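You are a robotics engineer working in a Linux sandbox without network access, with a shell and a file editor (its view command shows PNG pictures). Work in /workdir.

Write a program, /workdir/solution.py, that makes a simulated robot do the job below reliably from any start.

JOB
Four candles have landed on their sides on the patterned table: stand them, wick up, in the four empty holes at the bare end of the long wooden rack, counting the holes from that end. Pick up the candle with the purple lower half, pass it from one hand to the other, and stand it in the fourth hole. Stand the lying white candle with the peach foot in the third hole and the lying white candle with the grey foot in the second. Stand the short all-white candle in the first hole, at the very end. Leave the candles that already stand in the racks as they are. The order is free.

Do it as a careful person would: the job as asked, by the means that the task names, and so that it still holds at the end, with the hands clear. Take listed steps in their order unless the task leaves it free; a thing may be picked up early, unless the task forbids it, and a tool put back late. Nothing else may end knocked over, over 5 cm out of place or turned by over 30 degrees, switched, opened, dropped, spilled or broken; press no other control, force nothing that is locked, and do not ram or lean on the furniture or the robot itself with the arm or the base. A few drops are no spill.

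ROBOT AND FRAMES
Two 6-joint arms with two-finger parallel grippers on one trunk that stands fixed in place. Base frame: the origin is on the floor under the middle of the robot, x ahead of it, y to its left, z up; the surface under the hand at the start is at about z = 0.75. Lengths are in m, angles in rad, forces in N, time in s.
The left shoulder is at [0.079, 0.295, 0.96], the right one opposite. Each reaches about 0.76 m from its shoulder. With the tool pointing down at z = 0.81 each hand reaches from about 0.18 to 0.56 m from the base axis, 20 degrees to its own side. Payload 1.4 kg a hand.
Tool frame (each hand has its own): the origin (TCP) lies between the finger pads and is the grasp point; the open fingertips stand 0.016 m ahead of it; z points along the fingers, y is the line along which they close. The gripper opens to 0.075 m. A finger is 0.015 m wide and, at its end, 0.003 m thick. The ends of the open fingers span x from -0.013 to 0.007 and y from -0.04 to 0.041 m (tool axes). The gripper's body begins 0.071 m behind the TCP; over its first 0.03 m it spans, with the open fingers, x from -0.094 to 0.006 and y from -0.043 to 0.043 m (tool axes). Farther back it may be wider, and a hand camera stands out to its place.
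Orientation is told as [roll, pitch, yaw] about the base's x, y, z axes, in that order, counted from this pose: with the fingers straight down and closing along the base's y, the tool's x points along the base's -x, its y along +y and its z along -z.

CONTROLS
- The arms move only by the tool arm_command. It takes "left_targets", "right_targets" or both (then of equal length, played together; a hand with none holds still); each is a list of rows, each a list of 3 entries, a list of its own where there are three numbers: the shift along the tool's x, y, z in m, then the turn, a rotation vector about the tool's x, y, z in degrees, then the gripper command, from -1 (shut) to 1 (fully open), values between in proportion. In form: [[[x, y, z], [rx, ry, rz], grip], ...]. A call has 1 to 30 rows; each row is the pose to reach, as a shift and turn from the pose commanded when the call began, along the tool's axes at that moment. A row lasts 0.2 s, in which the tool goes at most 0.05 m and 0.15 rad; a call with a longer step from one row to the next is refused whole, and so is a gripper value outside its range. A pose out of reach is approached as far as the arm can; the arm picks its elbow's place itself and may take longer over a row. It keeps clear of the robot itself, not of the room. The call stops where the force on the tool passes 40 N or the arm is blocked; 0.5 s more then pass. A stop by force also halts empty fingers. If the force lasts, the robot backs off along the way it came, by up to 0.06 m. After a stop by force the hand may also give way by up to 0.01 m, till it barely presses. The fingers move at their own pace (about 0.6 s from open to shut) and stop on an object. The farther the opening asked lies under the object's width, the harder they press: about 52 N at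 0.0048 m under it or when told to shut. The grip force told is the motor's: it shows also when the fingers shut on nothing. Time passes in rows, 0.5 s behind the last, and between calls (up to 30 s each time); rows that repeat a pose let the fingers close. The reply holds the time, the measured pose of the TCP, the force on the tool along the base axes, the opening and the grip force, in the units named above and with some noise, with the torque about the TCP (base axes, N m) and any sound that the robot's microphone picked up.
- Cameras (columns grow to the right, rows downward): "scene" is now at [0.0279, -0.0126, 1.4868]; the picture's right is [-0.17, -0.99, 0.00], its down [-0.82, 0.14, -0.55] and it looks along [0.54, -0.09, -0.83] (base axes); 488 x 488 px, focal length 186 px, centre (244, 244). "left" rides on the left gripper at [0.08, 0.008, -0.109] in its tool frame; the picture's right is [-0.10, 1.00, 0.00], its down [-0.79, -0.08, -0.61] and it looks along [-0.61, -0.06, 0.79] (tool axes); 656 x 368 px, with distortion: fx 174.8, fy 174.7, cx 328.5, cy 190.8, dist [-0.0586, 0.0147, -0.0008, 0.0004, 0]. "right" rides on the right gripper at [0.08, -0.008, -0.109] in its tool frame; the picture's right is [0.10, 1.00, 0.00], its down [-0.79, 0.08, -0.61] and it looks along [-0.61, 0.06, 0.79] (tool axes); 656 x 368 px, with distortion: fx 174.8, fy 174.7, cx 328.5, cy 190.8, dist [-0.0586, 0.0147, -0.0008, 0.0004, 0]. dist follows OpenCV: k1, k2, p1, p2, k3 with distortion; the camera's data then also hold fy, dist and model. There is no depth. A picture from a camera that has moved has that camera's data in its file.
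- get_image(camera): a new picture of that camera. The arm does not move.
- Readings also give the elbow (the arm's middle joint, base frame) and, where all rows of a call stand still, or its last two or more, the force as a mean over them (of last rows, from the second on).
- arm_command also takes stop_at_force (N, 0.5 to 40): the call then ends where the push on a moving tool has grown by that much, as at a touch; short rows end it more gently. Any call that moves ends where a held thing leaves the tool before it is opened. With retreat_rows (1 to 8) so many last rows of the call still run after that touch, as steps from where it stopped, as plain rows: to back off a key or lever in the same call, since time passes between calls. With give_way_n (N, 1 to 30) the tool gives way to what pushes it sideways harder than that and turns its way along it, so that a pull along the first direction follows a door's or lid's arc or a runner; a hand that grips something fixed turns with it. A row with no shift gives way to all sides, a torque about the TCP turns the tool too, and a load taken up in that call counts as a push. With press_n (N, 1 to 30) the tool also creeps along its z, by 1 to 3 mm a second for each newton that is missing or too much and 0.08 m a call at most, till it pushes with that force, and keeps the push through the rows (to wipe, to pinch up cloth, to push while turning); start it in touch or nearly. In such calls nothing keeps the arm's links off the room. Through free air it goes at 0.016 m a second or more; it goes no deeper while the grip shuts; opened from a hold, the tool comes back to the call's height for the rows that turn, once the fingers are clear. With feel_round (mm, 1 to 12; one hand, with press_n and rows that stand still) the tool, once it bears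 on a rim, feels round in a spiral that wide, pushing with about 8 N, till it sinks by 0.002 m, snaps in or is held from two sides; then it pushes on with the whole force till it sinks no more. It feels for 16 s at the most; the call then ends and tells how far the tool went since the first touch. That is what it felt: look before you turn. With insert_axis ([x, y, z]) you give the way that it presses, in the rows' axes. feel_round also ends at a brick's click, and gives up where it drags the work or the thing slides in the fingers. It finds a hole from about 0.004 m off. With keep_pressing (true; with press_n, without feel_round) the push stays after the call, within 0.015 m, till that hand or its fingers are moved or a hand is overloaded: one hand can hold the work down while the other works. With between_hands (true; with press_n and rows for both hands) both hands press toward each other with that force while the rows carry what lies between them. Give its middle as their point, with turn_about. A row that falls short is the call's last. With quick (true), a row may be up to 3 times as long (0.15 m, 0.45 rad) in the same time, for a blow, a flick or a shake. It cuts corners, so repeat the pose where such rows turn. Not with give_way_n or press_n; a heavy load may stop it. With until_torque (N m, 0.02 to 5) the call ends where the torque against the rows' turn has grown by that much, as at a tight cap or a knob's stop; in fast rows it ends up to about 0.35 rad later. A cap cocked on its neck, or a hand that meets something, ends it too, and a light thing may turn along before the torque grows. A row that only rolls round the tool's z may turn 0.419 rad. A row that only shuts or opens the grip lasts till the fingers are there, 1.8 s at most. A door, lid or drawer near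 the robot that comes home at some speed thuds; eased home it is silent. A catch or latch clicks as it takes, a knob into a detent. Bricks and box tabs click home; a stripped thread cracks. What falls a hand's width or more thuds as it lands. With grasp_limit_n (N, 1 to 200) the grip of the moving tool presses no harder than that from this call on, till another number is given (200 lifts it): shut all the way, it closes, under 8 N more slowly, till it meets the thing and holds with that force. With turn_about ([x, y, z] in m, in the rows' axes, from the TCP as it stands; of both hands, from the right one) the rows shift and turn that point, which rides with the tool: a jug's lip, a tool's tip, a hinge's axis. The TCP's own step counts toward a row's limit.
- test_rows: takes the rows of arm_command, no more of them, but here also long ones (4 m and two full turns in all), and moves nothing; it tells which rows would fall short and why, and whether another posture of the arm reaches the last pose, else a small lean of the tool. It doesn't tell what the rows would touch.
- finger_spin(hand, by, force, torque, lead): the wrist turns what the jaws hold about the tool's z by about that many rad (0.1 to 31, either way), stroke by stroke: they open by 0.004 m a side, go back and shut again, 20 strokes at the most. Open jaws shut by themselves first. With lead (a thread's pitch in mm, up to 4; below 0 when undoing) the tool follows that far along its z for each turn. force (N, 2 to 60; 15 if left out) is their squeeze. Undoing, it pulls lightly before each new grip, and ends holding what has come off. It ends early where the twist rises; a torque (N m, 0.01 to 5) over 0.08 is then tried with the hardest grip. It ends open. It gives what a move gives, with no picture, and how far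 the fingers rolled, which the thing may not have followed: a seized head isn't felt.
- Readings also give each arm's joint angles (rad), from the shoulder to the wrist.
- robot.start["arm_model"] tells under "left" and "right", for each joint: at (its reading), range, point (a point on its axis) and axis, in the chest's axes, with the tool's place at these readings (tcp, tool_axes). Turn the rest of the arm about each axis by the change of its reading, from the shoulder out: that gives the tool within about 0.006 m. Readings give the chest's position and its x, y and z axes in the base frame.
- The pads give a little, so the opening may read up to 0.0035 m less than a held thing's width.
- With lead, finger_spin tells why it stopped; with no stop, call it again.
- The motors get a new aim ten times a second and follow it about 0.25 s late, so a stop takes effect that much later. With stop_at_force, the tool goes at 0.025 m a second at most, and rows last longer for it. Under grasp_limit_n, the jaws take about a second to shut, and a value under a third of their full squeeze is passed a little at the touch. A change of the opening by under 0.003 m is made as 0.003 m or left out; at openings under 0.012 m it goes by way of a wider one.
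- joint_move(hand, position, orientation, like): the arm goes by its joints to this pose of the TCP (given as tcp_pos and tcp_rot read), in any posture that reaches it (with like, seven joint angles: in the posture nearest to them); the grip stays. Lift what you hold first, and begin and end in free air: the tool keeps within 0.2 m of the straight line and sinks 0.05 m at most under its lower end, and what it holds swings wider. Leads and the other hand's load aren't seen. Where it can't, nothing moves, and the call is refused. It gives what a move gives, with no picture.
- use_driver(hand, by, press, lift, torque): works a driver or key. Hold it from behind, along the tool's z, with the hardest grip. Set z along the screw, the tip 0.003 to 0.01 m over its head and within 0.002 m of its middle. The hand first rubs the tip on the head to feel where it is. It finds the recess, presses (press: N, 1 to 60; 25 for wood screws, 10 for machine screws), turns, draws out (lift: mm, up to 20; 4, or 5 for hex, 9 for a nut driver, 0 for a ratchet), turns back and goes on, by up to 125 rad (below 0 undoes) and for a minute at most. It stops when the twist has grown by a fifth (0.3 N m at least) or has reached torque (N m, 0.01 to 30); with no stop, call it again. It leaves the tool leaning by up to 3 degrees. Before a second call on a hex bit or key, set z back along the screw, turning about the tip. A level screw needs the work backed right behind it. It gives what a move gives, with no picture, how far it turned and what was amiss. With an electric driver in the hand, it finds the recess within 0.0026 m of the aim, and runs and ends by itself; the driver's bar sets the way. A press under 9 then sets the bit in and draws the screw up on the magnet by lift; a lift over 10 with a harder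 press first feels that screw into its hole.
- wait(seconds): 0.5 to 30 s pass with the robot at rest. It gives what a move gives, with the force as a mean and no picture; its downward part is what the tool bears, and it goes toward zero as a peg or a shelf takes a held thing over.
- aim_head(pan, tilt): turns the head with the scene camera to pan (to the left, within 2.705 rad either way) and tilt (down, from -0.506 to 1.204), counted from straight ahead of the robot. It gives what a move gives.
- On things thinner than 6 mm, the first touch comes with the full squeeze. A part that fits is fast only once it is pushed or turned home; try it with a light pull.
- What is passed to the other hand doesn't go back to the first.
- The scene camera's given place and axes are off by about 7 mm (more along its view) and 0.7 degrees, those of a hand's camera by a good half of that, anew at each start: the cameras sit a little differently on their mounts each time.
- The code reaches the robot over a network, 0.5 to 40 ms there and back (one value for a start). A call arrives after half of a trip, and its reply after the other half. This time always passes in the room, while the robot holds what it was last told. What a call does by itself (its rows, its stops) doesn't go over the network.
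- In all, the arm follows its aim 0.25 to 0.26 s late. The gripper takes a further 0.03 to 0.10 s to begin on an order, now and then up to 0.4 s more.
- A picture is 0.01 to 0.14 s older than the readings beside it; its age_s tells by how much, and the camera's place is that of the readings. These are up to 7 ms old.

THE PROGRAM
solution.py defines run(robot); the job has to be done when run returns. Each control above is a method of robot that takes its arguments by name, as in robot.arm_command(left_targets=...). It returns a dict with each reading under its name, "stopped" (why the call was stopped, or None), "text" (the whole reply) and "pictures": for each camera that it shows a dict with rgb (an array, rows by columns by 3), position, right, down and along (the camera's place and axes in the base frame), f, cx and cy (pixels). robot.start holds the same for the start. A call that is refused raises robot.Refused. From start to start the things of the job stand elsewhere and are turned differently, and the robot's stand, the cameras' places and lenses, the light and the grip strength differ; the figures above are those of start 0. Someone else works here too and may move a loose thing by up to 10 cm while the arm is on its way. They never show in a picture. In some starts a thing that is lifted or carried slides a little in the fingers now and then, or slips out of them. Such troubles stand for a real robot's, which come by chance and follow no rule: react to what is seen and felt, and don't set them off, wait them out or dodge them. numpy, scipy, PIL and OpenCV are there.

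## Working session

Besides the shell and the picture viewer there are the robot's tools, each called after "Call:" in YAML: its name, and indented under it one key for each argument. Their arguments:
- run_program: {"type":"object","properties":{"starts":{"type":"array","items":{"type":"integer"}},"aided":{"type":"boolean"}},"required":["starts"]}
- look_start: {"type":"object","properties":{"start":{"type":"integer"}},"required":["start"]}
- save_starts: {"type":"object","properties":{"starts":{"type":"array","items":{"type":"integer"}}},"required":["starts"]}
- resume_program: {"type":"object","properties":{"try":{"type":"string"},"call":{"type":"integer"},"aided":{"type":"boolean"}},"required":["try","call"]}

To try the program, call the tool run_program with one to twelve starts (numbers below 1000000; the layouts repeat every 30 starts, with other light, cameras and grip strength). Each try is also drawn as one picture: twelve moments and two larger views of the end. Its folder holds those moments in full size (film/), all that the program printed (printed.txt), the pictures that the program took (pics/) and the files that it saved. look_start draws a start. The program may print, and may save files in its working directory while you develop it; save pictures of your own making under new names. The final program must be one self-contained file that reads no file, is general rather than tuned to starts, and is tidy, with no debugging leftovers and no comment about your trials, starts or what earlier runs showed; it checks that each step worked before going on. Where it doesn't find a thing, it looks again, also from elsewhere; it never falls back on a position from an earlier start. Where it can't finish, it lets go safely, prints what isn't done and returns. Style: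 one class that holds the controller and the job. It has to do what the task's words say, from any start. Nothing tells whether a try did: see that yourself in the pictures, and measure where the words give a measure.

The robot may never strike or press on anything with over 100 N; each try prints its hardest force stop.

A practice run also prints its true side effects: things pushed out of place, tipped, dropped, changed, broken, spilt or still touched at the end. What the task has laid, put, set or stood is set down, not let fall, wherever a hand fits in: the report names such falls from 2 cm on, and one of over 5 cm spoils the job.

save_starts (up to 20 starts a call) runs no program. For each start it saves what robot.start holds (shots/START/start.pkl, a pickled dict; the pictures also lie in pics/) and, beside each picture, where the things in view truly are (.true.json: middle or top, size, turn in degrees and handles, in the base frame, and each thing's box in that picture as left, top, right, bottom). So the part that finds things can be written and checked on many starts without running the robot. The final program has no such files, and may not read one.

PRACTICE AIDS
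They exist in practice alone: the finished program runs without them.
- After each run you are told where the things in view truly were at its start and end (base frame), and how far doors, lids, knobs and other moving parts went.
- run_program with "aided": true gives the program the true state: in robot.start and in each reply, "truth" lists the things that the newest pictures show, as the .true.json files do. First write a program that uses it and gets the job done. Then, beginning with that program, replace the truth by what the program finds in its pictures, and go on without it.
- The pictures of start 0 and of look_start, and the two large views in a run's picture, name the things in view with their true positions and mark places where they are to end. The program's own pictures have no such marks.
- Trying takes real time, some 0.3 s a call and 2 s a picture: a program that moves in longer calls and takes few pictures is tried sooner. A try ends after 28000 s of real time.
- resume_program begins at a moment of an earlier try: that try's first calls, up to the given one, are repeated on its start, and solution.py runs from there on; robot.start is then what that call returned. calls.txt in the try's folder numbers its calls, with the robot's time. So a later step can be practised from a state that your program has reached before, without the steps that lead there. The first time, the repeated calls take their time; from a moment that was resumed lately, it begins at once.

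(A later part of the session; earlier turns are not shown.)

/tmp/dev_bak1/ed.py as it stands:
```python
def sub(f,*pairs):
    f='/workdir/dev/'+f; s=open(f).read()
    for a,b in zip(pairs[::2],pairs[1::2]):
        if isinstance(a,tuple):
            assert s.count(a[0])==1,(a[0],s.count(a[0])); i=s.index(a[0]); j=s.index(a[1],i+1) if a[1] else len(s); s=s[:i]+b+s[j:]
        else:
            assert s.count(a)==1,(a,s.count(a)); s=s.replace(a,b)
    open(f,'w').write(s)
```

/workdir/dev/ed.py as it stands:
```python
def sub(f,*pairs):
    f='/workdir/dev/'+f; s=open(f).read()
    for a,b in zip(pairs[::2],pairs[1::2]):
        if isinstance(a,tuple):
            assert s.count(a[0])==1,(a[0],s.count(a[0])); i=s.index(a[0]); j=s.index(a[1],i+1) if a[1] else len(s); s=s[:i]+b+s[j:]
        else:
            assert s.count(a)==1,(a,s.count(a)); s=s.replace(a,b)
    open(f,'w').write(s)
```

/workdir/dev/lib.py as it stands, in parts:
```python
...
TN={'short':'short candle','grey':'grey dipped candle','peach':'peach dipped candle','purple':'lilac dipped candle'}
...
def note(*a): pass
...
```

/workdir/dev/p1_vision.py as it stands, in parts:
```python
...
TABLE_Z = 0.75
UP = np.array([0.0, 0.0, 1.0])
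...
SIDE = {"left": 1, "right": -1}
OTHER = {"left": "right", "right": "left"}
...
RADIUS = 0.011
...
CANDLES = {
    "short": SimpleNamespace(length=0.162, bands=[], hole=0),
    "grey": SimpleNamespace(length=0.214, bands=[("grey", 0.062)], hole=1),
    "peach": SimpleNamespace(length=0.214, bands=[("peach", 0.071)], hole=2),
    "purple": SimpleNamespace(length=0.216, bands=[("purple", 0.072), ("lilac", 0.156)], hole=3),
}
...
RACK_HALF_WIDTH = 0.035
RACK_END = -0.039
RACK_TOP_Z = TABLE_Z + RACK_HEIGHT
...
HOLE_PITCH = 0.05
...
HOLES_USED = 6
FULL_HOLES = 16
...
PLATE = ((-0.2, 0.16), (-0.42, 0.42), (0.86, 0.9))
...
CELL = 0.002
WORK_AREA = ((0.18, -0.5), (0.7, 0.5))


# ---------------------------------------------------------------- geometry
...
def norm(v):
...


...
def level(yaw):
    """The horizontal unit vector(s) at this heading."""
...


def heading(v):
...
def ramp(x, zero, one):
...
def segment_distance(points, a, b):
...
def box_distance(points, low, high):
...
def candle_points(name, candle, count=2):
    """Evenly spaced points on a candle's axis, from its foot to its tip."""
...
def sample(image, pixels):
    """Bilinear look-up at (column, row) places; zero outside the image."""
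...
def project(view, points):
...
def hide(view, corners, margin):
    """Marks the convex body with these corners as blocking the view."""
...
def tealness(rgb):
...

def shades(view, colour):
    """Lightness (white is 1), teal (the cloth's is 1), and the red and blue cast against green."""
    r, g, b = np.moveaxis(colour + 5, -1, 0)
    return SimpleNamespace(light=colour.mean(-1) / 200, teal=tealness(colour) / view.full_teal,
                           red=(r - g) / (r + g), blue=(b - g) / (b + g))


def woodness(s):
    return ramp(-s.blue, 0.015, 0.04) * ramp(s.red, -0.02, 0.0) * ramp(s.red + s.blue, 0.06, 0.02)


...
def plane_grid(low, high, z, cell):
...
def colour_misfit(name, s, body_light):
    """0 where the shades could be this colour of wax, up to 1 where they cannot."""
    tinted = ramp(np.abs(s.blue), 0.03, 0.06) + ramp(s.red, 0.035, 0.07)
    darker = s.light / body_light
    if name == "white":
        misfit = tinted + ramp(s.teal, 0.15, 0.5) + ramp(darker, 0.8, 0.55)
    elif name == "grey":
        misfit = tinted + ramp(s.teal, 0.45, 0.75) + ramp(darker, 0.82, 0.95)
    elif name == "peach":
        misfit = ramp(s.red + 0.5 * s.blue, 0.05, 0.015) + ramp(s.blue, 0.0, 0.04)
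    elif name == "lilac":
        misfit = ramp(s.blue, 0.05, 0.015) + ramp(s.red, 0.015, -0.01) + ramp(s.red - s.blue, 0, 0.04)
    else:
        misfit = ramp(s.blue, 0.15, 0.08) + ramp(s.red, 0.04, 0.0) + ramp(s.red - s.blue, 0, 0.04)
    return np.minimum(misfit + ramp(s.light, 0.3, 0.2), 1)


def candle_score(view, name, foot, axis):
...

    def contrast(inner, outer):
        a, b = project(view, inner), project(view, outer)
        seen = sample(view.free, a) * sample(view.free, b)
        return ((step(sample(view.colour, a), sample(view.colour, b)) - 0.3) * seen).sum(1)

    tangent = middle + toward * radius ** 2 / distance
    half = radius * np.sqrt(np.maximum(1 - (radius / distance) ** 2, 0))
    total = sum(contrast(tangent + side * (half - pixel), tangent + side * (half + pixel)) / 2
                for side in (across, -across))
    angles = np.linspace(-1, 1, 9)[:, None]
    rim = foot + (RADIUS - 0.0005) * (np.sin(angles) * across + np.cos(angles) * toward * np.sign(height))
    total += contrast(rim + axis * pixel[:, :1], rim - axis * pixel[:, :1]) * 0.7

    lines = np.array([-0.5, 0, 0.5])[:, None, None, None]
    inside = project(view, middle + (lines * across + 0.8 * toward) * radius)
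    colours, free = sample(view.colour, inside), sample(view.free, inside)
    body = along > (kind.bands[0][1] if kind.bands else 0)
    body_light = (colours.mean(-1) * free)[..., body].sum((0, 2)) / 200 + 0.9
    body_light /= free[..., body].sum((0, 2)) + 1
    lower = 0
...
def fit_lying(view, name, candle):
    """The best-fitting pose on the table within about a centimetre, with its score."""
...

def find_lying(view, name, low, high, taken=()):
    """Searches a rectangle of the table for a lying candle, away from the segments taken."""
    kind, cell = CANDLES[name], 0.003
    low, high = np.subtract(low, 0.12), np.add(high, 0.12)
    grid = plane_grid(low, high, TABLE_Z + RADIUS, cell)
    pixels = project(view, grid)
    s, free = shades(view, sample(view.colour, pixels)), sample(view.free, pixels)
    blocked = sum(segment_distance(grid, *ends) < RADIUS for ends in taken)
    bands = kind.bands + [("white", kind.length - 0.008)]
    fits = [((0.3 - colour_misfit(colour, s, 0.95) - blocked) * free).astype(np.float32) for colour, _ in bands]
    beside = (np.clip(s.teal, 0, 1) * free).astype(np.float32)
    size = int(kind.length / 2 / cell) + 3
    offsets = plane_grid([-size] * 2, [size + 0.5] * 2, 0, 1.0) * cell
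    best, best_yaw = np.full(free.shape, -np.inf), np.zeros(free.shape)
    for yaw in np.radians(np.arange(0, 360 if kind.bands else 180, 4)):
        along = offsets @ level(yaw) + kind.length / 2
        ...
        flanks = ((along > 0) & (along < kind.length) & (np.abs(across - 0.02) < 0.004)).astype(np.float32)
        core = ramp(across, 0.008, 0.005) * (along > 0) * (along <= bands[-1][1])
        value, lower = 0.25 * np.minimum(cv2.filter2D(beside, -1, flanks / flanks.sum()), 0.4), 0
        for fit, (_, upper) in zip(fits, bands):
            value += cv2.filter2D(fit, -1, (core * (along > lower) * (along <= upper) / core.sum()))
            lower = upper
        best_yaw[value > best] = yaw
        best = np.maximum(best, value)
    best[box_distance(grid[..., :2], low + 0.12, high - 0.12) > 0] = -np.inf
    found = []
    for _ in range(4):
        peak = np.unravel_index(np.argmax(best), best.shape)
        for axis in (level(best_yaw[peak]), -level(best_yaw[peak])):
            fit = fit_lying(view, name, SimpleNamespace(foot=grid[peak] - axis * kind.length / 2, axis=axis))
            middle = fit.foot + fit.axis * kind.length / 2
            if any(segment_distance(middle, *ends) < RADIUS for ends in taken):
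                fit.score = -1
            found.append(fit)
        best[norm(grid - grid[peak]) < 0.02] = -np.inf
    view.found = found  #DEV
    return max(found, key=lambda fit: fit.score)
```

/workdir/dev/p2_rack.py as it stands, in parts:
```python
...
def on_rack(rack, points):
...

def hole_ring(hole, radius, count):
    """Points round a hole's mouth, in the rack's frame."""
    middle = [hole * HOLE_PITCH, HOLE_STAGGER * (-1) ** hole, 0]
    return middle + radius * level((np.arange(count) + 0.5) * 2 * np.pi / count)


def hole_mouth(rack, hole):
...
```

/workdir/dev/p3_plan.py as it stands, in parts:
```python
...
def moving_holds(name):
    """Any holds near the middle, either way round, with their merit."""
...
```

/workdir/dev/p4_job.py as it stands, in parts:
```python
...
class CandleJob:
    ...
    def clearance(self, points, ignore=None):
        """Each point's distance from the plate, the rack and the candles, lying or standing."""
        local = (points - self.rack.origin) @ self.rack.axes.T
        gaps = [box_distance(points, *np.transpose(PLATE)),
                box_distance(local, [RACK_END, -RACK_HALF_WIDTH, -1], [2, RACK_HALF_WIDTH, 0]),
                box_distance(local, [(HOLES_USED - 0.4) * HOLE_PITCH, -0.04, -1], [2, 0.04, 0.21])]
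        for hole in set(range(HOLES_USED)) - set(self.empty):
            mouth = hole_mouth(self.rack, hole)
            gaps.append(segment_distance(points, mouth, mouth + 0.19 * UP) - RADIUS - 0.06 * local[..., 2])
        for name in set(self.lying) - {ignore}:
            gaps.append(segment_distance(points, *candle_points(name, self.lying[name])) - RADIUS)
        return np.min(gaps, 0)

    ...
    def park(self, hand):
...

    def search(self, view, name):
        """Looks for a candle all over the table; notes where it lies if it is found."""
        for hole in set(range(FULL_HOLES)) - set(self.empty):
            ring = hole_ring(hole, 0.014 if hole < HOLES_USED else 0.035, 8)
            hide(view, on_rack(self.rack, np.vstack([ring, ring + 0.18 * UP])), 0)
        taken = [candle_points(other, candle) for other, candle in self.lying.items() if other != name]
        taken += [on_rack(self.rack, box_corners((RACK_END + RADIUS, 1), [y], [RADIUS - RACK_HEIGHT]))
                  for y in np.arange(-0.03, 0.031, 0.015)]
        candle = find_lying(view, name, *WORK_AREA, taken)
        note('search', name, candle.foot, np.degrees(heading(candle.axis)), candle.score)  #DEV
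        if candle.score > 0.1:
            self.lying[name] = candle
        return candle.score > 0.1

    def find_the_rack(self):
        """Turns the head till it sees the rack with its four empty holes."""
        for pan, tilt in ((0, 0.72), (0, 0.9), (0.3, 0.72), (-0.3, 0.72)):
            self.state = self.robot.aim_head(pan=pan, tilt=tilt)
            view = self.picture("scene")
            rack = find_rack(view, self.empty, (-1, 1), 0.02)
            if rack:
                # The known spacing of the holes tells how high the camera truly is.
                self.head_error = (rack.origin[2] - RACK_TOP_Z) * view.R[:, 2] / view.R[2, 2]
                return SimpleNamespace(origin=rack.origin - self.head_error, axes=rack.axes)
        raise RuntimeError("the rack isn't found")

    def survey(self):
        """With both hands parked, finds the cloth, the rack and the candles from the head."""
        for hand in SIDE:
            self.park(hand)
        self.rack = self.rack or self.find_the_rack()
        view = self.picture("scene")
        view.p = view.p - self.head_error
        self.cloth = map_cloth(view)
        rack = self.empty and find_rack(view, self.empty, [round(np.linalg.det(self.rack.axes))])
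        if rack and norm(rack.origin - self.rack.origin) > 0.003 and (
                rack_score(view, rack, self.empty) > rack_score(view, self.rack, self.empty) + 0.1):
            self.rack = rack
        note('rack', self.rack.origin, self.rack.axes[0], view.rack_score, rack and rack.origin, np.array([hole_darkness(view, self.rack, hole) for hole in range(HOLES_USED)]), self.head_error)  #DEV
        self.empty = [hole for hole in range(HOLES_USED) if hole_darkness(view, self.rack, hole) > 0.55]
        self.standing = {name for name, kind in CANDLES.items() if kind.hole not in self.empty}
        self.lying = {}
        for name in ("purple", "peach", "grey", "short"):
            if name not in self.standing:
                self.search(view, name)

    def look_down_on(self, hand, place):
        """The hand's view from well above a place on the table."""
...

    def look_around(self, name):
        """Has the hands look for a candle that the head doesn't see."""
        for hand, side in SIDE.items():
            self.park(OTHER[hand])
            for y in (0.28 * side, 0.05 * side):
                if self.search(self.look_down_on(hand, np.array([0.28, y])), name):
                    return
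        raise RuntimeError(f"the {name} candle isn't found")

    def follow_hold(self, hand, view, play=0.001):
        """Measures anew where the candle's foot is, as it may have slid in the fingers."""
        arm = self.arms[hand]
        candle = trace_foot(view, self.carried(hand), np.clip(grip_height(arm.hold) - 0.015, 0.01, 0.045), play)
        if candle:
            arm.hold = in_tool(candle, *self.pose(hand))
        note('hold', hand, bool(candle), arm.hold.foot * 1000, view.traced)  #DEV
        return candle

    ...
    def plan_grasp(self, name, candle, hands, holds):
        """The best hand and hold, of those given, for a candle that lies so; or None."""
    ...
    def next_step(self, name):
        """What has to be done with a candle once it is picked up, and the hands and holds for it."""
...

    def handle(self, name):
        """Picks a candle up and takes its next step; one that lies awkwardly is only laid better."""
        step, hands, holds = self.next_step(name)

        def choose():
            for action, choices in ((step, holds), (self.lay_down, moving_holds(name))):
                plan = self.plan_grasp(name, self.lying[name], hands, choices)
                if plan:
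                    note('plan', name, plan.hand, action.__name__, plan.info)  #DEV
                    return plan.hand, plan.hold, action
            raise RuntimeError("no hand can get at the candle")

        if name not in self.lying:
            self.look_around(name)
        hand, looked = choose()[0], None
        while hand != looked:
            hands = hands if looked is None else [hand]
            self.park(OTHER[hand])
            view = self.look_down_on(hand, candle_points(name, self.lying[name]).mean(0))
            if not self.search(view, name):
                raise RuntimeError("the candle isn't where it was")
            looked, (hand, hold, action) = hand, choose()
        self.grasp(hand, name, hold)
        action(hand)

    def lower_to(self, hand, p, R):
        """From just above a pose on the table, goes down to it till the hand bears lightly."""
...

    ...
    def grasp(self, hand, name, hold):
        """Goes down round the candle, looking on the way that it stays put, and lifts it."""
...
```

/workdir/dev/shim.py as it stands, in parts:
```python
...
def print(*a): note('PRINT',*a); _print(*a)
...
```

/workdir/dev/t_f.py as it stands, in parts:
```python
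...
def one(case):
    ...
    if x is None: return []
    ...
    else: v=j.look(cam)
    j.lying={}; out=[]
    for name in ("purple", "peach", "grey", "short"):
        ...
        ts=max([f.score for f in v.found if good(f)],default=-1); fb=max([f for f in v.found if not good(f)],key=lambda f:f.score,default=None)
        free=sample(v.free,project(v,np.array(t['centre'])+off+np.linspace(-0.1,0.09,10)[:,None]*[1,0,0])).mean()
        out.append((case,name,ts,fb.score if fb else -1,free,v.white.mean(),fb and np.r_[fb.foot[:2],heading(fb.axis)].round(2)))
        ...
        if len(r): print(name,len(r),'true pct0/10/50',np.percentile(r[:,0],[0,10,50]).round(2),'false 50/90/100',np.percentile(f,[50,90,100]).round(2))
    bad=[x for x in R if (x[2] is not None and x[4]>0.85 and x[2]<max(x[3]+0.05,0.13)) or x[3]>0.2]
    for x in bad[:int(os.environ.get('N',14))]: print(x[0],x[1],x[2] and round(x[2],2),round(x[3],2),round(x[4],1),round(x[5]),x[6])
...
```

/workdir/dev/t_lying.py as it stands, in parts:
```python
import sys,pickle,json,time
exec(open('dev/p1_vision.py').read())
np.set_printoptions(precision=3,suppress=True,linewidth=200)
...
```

View /workdir/v/a.png

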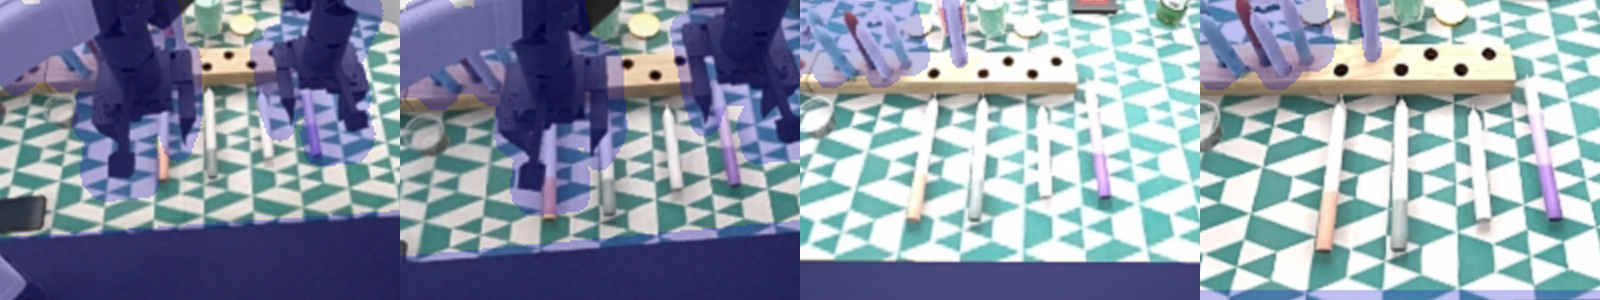

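```bash
cd /workdir/dev; cat > e.py <<'E'
from ed import sub
sub('p1_vision.py',
('def shades(view','def woodness'),
'''def shades(view, colour):
    """Lightness (white is 1), teal (the cloth's is 1), the red and blue cast against green, and
    glare (1 where the picture is overexposed)."""
    r, g, b = np.moveaxis(colour + 5, -1, 0)
    brightest = np.maximum(colour[..., 0] * view.white[0], colour[..., 2] * view.white[2]) / 200
    return SimpleNamespace(light=(r + g + b - 15) / 600, teal=tealness(colour) / view.full_teal,
                           red=(r - g) / (r + g), blue=(b - g) / (b + g), glare=ramp(brightest, 246, 253))


''',
'''ramp(s.red + 0.5 * s.blue, 0.05, 0.015) + ramp(s.blue, 0.0, 0.04)''','''ramp(s.red + (0.5 - 1.3 * s.glare) * s.blue, 0.05, 0.015) + ramp(s.blue, 0.0, 0.04)''',
'''        misfit = ramp(s.blue, 0.05, 0.015) + ramp(s.red, 0.015, -0.01) + ramp(s.red - s.blue, 0, 0.04)
    else:
        misfit = ramp(s.blue, 0.15, 0.08) + ramp(s.red, 0.04, 0.0) + ramp(s.red - s.blue, 0, 0.04)
''','''        misfit = ramp(s.blue + 0.04 * s.glare, 0.05, 0.015) + ramp(s.red + 0.015 * s.glare, 0.015, -0.01) + pink
    else:
        misfit = ramp(s.blue + 0.05 * s.glare, 0.15, 0.08) + ramp(s.red, 0.04, 0.0) + pink
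''',
'''    darker = s.light / body_light
''','''    darker, pink = s.light / body_light, ramp(s.red - s.blue, 0, 0.04)
''',
'''    def contrast(inner, outer):
        a, b = project(view, inner), project(view, outer)
        seen = sample(view.free, a) * sample(view.free, b)
''','''    def contrast(inner, outer, core):
        a, b = project(view, inner), project(view, outer)
        seen = sample(view.free, project(view, core)) * sample(view.free, b)
''',
'tangent + side * (half + pixel)) / 2','tangent + side * (half + pixel), middle) / 2',
'rim - axis * pixel[:, :1]) * 0.7','rim - axis * pixel[:, :1], foot) * 0.7',
'''def find_lying(view, name, low, high, taken=()):
    """Searches a rectangle of the table for a lying candle, away from the segments taken."""
    kind, cell = CANDLES[name], 0.003
    low, high = np.subtract(low, 0.12), np.add(high, 0.12)
    grid = plane_grid(low, high, TABLE_Z + RADIUS, cell)
''','''def find_lying(view, name, rack):
    """The likeliest poses, with their scores, of a candle that lies on the table."""
    kind, cell = CANDLES[name], 0.003
    grid = plane_grid(np.subtract(WORK_AREA[0], 0.12), np.add(WORK_AREA[1], 0.12), TABLE_Z + RADIUS, cell)
''',
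'''sum(segment_distance(grid, *ends) < RADIUS for ends in taken)''','''rack_distance(rack, grid) < 0''',
'''low + 0.12, high - 0.12) > 0]''','''*WORK_AREA) > 0]''',
('''        for axis in (level(best_yaw[peak]), -level''',None),
'''        fits = [fit_lying(view, name, SimpleNamespace(foot=grid[peak] - axis * kind.length / 2, axis=axis))
                for axis in (level(best_yaw[peak]), -level(best_yaw[peak]))]
        found.append(max(fits, key=lambda fit: fit.score))
        found[-1].reverse = min(fit.score for fit in fits)  #DEV
        best[norm(grid - grid[peak]) < 0.02] = -np.inf
    return found


def tell_apart(options):
    """Of each candle's possible poses, those that together explain the most without overlapping."""
    def overlap(first, second):
        return np.sum(segment_distance(candle_points(*first, 10), *candle_points(*second)) < RADIUS) > 3

    def worth(choice):
        if any(overlap(*pair) for pair in itertools.combinations(choice.items(), 2)):
            return -1
        return sum((fit.score - LEAST_SCORE) * CANDLES[name].length for name, fit in choice.items())

    likely = [[None] + [fit for fit in fits if fit.score > LEAST_SCORE] for fits in options.values()]
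    return max(({name: fit for name, fit in zip(options, fits) if fit} for fits in itertools.product(*likely)), key=worth)
''',
'''WORK_AREA = ((0.18, -0.5), (0.7, 0.5))
''','''WORK_AREA = ((0.18, -0.5), (0.7, 0.5))
LEAST_SCORE = 0.1
''')
sub('p2_rack.py','''def hole_ring(''','''def rack_distance(rack, points, start=RACK_END, height=0):
    """Each point's distance from the rack, or from the space above it from start on."""
    local = (points - rack.origin) @ rack.axes.T
    return box_distance(local, [start, -RACK_HALF_WIDTH, -1], [2, RACK_HALF_WIDTH, height])


def hole_ring(''')
sub('p4_job.py',
('''        local = (points - self.rack.origin)''','''        for name in set(self.lying)'''),
'''        sway = 0.04 * (points[..., 2] - RACK_TOP_Z)
        gaps = [box_distance(points, *np.transpose(PLATE)), rack_distance(self.rack, points),
                rack_distance(self.rack, points, (HOLES_USED - 0.4) * HOLE_PITCH, 0.21) - sway]
        for hole in set(range(HOLES_USED)) - set(self.empty):
            mouth = hole_mouth(self.rack, hole)
            gaps.append(segment_distance(points, mouth, mouth + 0.19 * UP) - RADIUS - sway)
''',
('''    def search(self, view, name):''','''    def find_the_rack'''),
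'''    def search(self, view, wanted=None):
        """Notes where the candles lie. The others may stay where they were last seen, but the
        one wanted has to show clearly in this view; tells whether it does."""
        for hole in set(range(FULL_HOLES)) - set(self.empty):
            ring = hole_ring(hole, 0.014 if hole < HOLES_USED else 0.035, 8)
            hide(view, on_rack(self.rack, np.vstack([ring, ring + 0.18 * UP])), 0)
        options = {name: find_lying(view, name, self.rack) for name in CANDLES if name not in self.standing}
        view.options = {name: list(fits) for name, fits in options.items()}  #DEV
        for name, old in self.lying.items():
            if name != wanted:
                options[name].append(SimpleNamespace(foot=old.foot, axis=old.axis, score=(old.score + LEAST_SCORE) / 2))
        if wanted:
            options[wanted] = [fit for fit in options[wanted] if fit.score > 1.5 * LEAST_SCORE]
        self.lying = tell_apart(options)
        note('search', *[f'{n} {c.foot[0]:.3f} {c.foot[1]:.3f} {np.degrees(heading(c.axis)):.0f} {c.score:.2f};' for n, c in self.lying.items()])  #DEV
        return wanted in self.lying

''',
'''        for name in ("purple", "peach", "grey", "short"):
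            if name not in self.standing:
                self.search(view, name)
''','''        self.search(view)
''',
('''    def handle(self, name):''','''    def lower_to'''),
'''    def plan_pick(self, name):
        """How to pick a candle up and what to do with it; one that lies awkwardly is only laid
        better. None if it isn't found or no hand can get at it."""
        step, hands, holds = self.next_step(name)
        for action, choices in ((step, holds), (self.lay_down, moving_holds(name))):
            plan = name in self.lying and self.plan_grasp(name, self.lying[name], hands, choices)
            if plan:
                note('plan', name, plan.hand, action.__name__, plan.info)  #DEV
                return SimpleNamespace(hand=plan.hand, hold=plan.hold, action=action)
        return None

    def handle(self, name):
        """Has a hand look at a candle from above, pick it up and take its next step."""
        plan, looked = self.plan_pick(name), set()
        lookouts = [(hand, np.array([0.28, side * y])) for hand, side in SIDE.items() for y in (0.05, 0.28)]
        while not plan or plan.hand not in looked:
            if not plan and not lookouts:
                raise RuntimeError(f"the {name} candle isn't found within reach")
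            hand, place = (plan.hand, candle_points(name, self.lying[name]).mean(0)) if plan else lookouts.pop(0)
            self.park(OTHER[hand])
            self.search(self.look_down_on(hand, place), name)
            looked.add(hand)
            plan = self.plan_pick(name)
        self.park(OTHER[plan.hand])
        self.grasp(plan.hand, name, plan.hold)
        plan.action(plan.hand)

''',
('''    def look_around(self''','''    def follow_hold'''),'',
'''        return wanted in self.lying
''','',
'''one wanted has to show clearly in this view; tells whether it does."""''','''one wanted has to show clearly in this view."""''')
sub('t_f.py',('''    j.lying={}; out=[]''','''        free=sample'''),
'''    j.lying={}; out=[]; j.standing=set(); j.search(v)
    for name in CANDLES:
        t=T.get(TN[name]); v.found=v.options[name]
        if t is None or t['centre'][2]>0.8:
            out.append((case,name,None,j.lying[name].score if name in j.lying else 0,0,v.white.mean(),None)); continue
        good=lambda f: norm(f.foot+f.axis*t['size'][2]/2-t['centre']-off)<0.022
        ts=max([f.score for f in v.found if good(f)],default=-1); fb=j.lying.get(name); fb=None if fb is None or good(fb) else fb
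        if name=='short' and name in j.lying: print('dir',round(j.lying[name].axis[0],1),round(j.lying[name].score-j.lying[name].reverse,2),end='; ',flush=True)
'''),'or x[3]>0.2]','or x[3]>0.14]'
E
sed -i "s/^'''),'or x\[3\]>0.2\]','or x\[3\]>0.14\]'/''','or x[3]>0.2]','or x[3]>0.14]')/" e.py; python e.py; export OMP_NUM_THREADS=1 OPENBLAS_NUM_THREADS=1; time python t_f.py scene '013_*'; python t_f.py over '013_*' '012_start[01]'; python t_f.py hand '013_*' '012_start[01]'
```

```text
dir 1.0 0.06; dir 1.0 0.05; dir -1.0 0.04; dir 1.0 0.07; dir 1.0 0.06; dir 1.0 0.1; short 5 true pct0/10/50 [0.31 0.34 0.43] false 50/90/100 [0.16 0.22 0.26]
grey 18 true pct0/10/50 [0.2  0.2  0.43] false 50/90/100 [-1.  -0.9  0. ]
peach 13 true pct0/10/50 [0.14 0.15 0.4 ] false 50/90/100 [-1.    0.01  0.12]
purple 20 true pct0/10/50 [0.1  0.1  0.34] false 50/90/100 [-1. -1. -1.]
('013_start12', 16) short None 0.21 0 255 None
('013_start12', 32) short None 0.15 0 255 None
('013_start12', 47) short None 0.18 0 255 None
('013_start19', 1) purple 0.1 -1 1.0 256 None
('013_start19', 18) short None 0.15 0 256 None
('013_start19', 18) purple 0.1 -1 1.0 256 None
('013_start19', 19) short None 0.16 0 256 None
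('013_start19', 19) purple 0.1 -1 1.0 256 None
('013_start19', 20) short None 0.16 0 256 None
('013_start19', 20) purple 0.1 -1 1.0 256 None
('013_start2', 22) short None 0.26 0 210 None
('013_start2', 36) short None 0.22 0 210 None
('013_start3', 17) short None 0.23 0 227 None
('013_start3', 34) short None 0.18 0 228 None
18 bad
dir 1.0 0.05; dir -1.0 0.06; dir 1.0 0.04; dir -1.0 0.05; dir 1.0 0.06; dir 1.0 0.05; dir 1.0 0.05; dir 1.0 0.04; dir 1.0 0.1; dir 1.0 0.06; dir 1.0 0.15; dir -1.0 0.05; dir 1.0 0.06; dir 1.0 0.05; short 14 true pct0/10/50 [-1.   -1.    0.35] false 50/90/100 [-1.    0.23  0.32]
grey 14 true pct0/10/50 [-1.   -1.    0.32] false 50/90/100 [-1. -1. -1.]
peach 14 true pct0/10/50 [-1.   -1.    0.35] false 50/90/100 [-1.  -1.   0.1]
purple 14 true pct0/10/50 [-1.   -0.01  0.3 ] false 50/90/100 [-1. -1. -1.]
('013_start12', 1, 1.3) grey -1 -1 1.0 256 None
('013_start12', 1, 1.3) peach -1 0.1 1.0 256 [ 0.11  0.05 -0.09]
('013_start12', 1, 1.3) purple 0.06 -1 1.0 256 None
('013_start19', 1, 1.15) short -1 0.25 1.0 256 [0.45 0.17 3.13]
('013_start19', 1, 1.15) grey -1 -1 1.0 256 None
('013_start19', 1, 1.15) peach -1 -1 1.0 256 None
('013_start19', 1, 1.15) purple -0.04 -1 1.0 256 None
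('013_start19', 1, 1.3) short -1 0.19 1.0 256 [0.45 0.17 3.13]
('013_start19', 1, 1.3) grey -1 -1 1.0 256 None
('013_start19', 1, 1.3) peach -1 -1 1.0 256 None
('013_start19', 1, 1.3) purple -1 -1 1.0 256 None
('012_start0', 1, 1.3) short -1 0.32 1.0 256 [ 0.48  0.22 -3.14]
('012_start0', 1, 1.3) peach 0.12 -1 1.0 256 None
13 bad
dir 1.0 0.12; dir 1.0 0.11; dir 1.0 0.11; dir 0.9 0.04; dir 1.0 0.1; dir 1.0 0.13; dir 1.0 0.1; dir 1.0 0.11; dir 1.0 0.12; dir 1.0 0.12; short 10 true pct0/10/50 [0.38 0.4  0.5 ] false 50/90/100 [0.   0.15 0.17]
grey 14 true pct0/10/50 [0.25 0.31 0.4 ] false 50/90/100 [-1.  0.  0.]
peach 17 true pct0/10/50 [0.32 0.34 0.4 ] false 50/90/100 [-1.  0.  0.]
purple 19 true pct0/10/50 [0.29 0.29 0.32] false 50/90/100 [-1. -1. -1.]
('013_start12', 48) short None 0.16 0 248 None
('013_start3', 18) short None 0.15 0 204 None
('013_start3', 54) short None 0.16 0 228 None
('012_start0', 15) short None 0.17 0 249 None
4 bad
real	1m4.305s
user	1m55.595s
sys	0m0.548s
```

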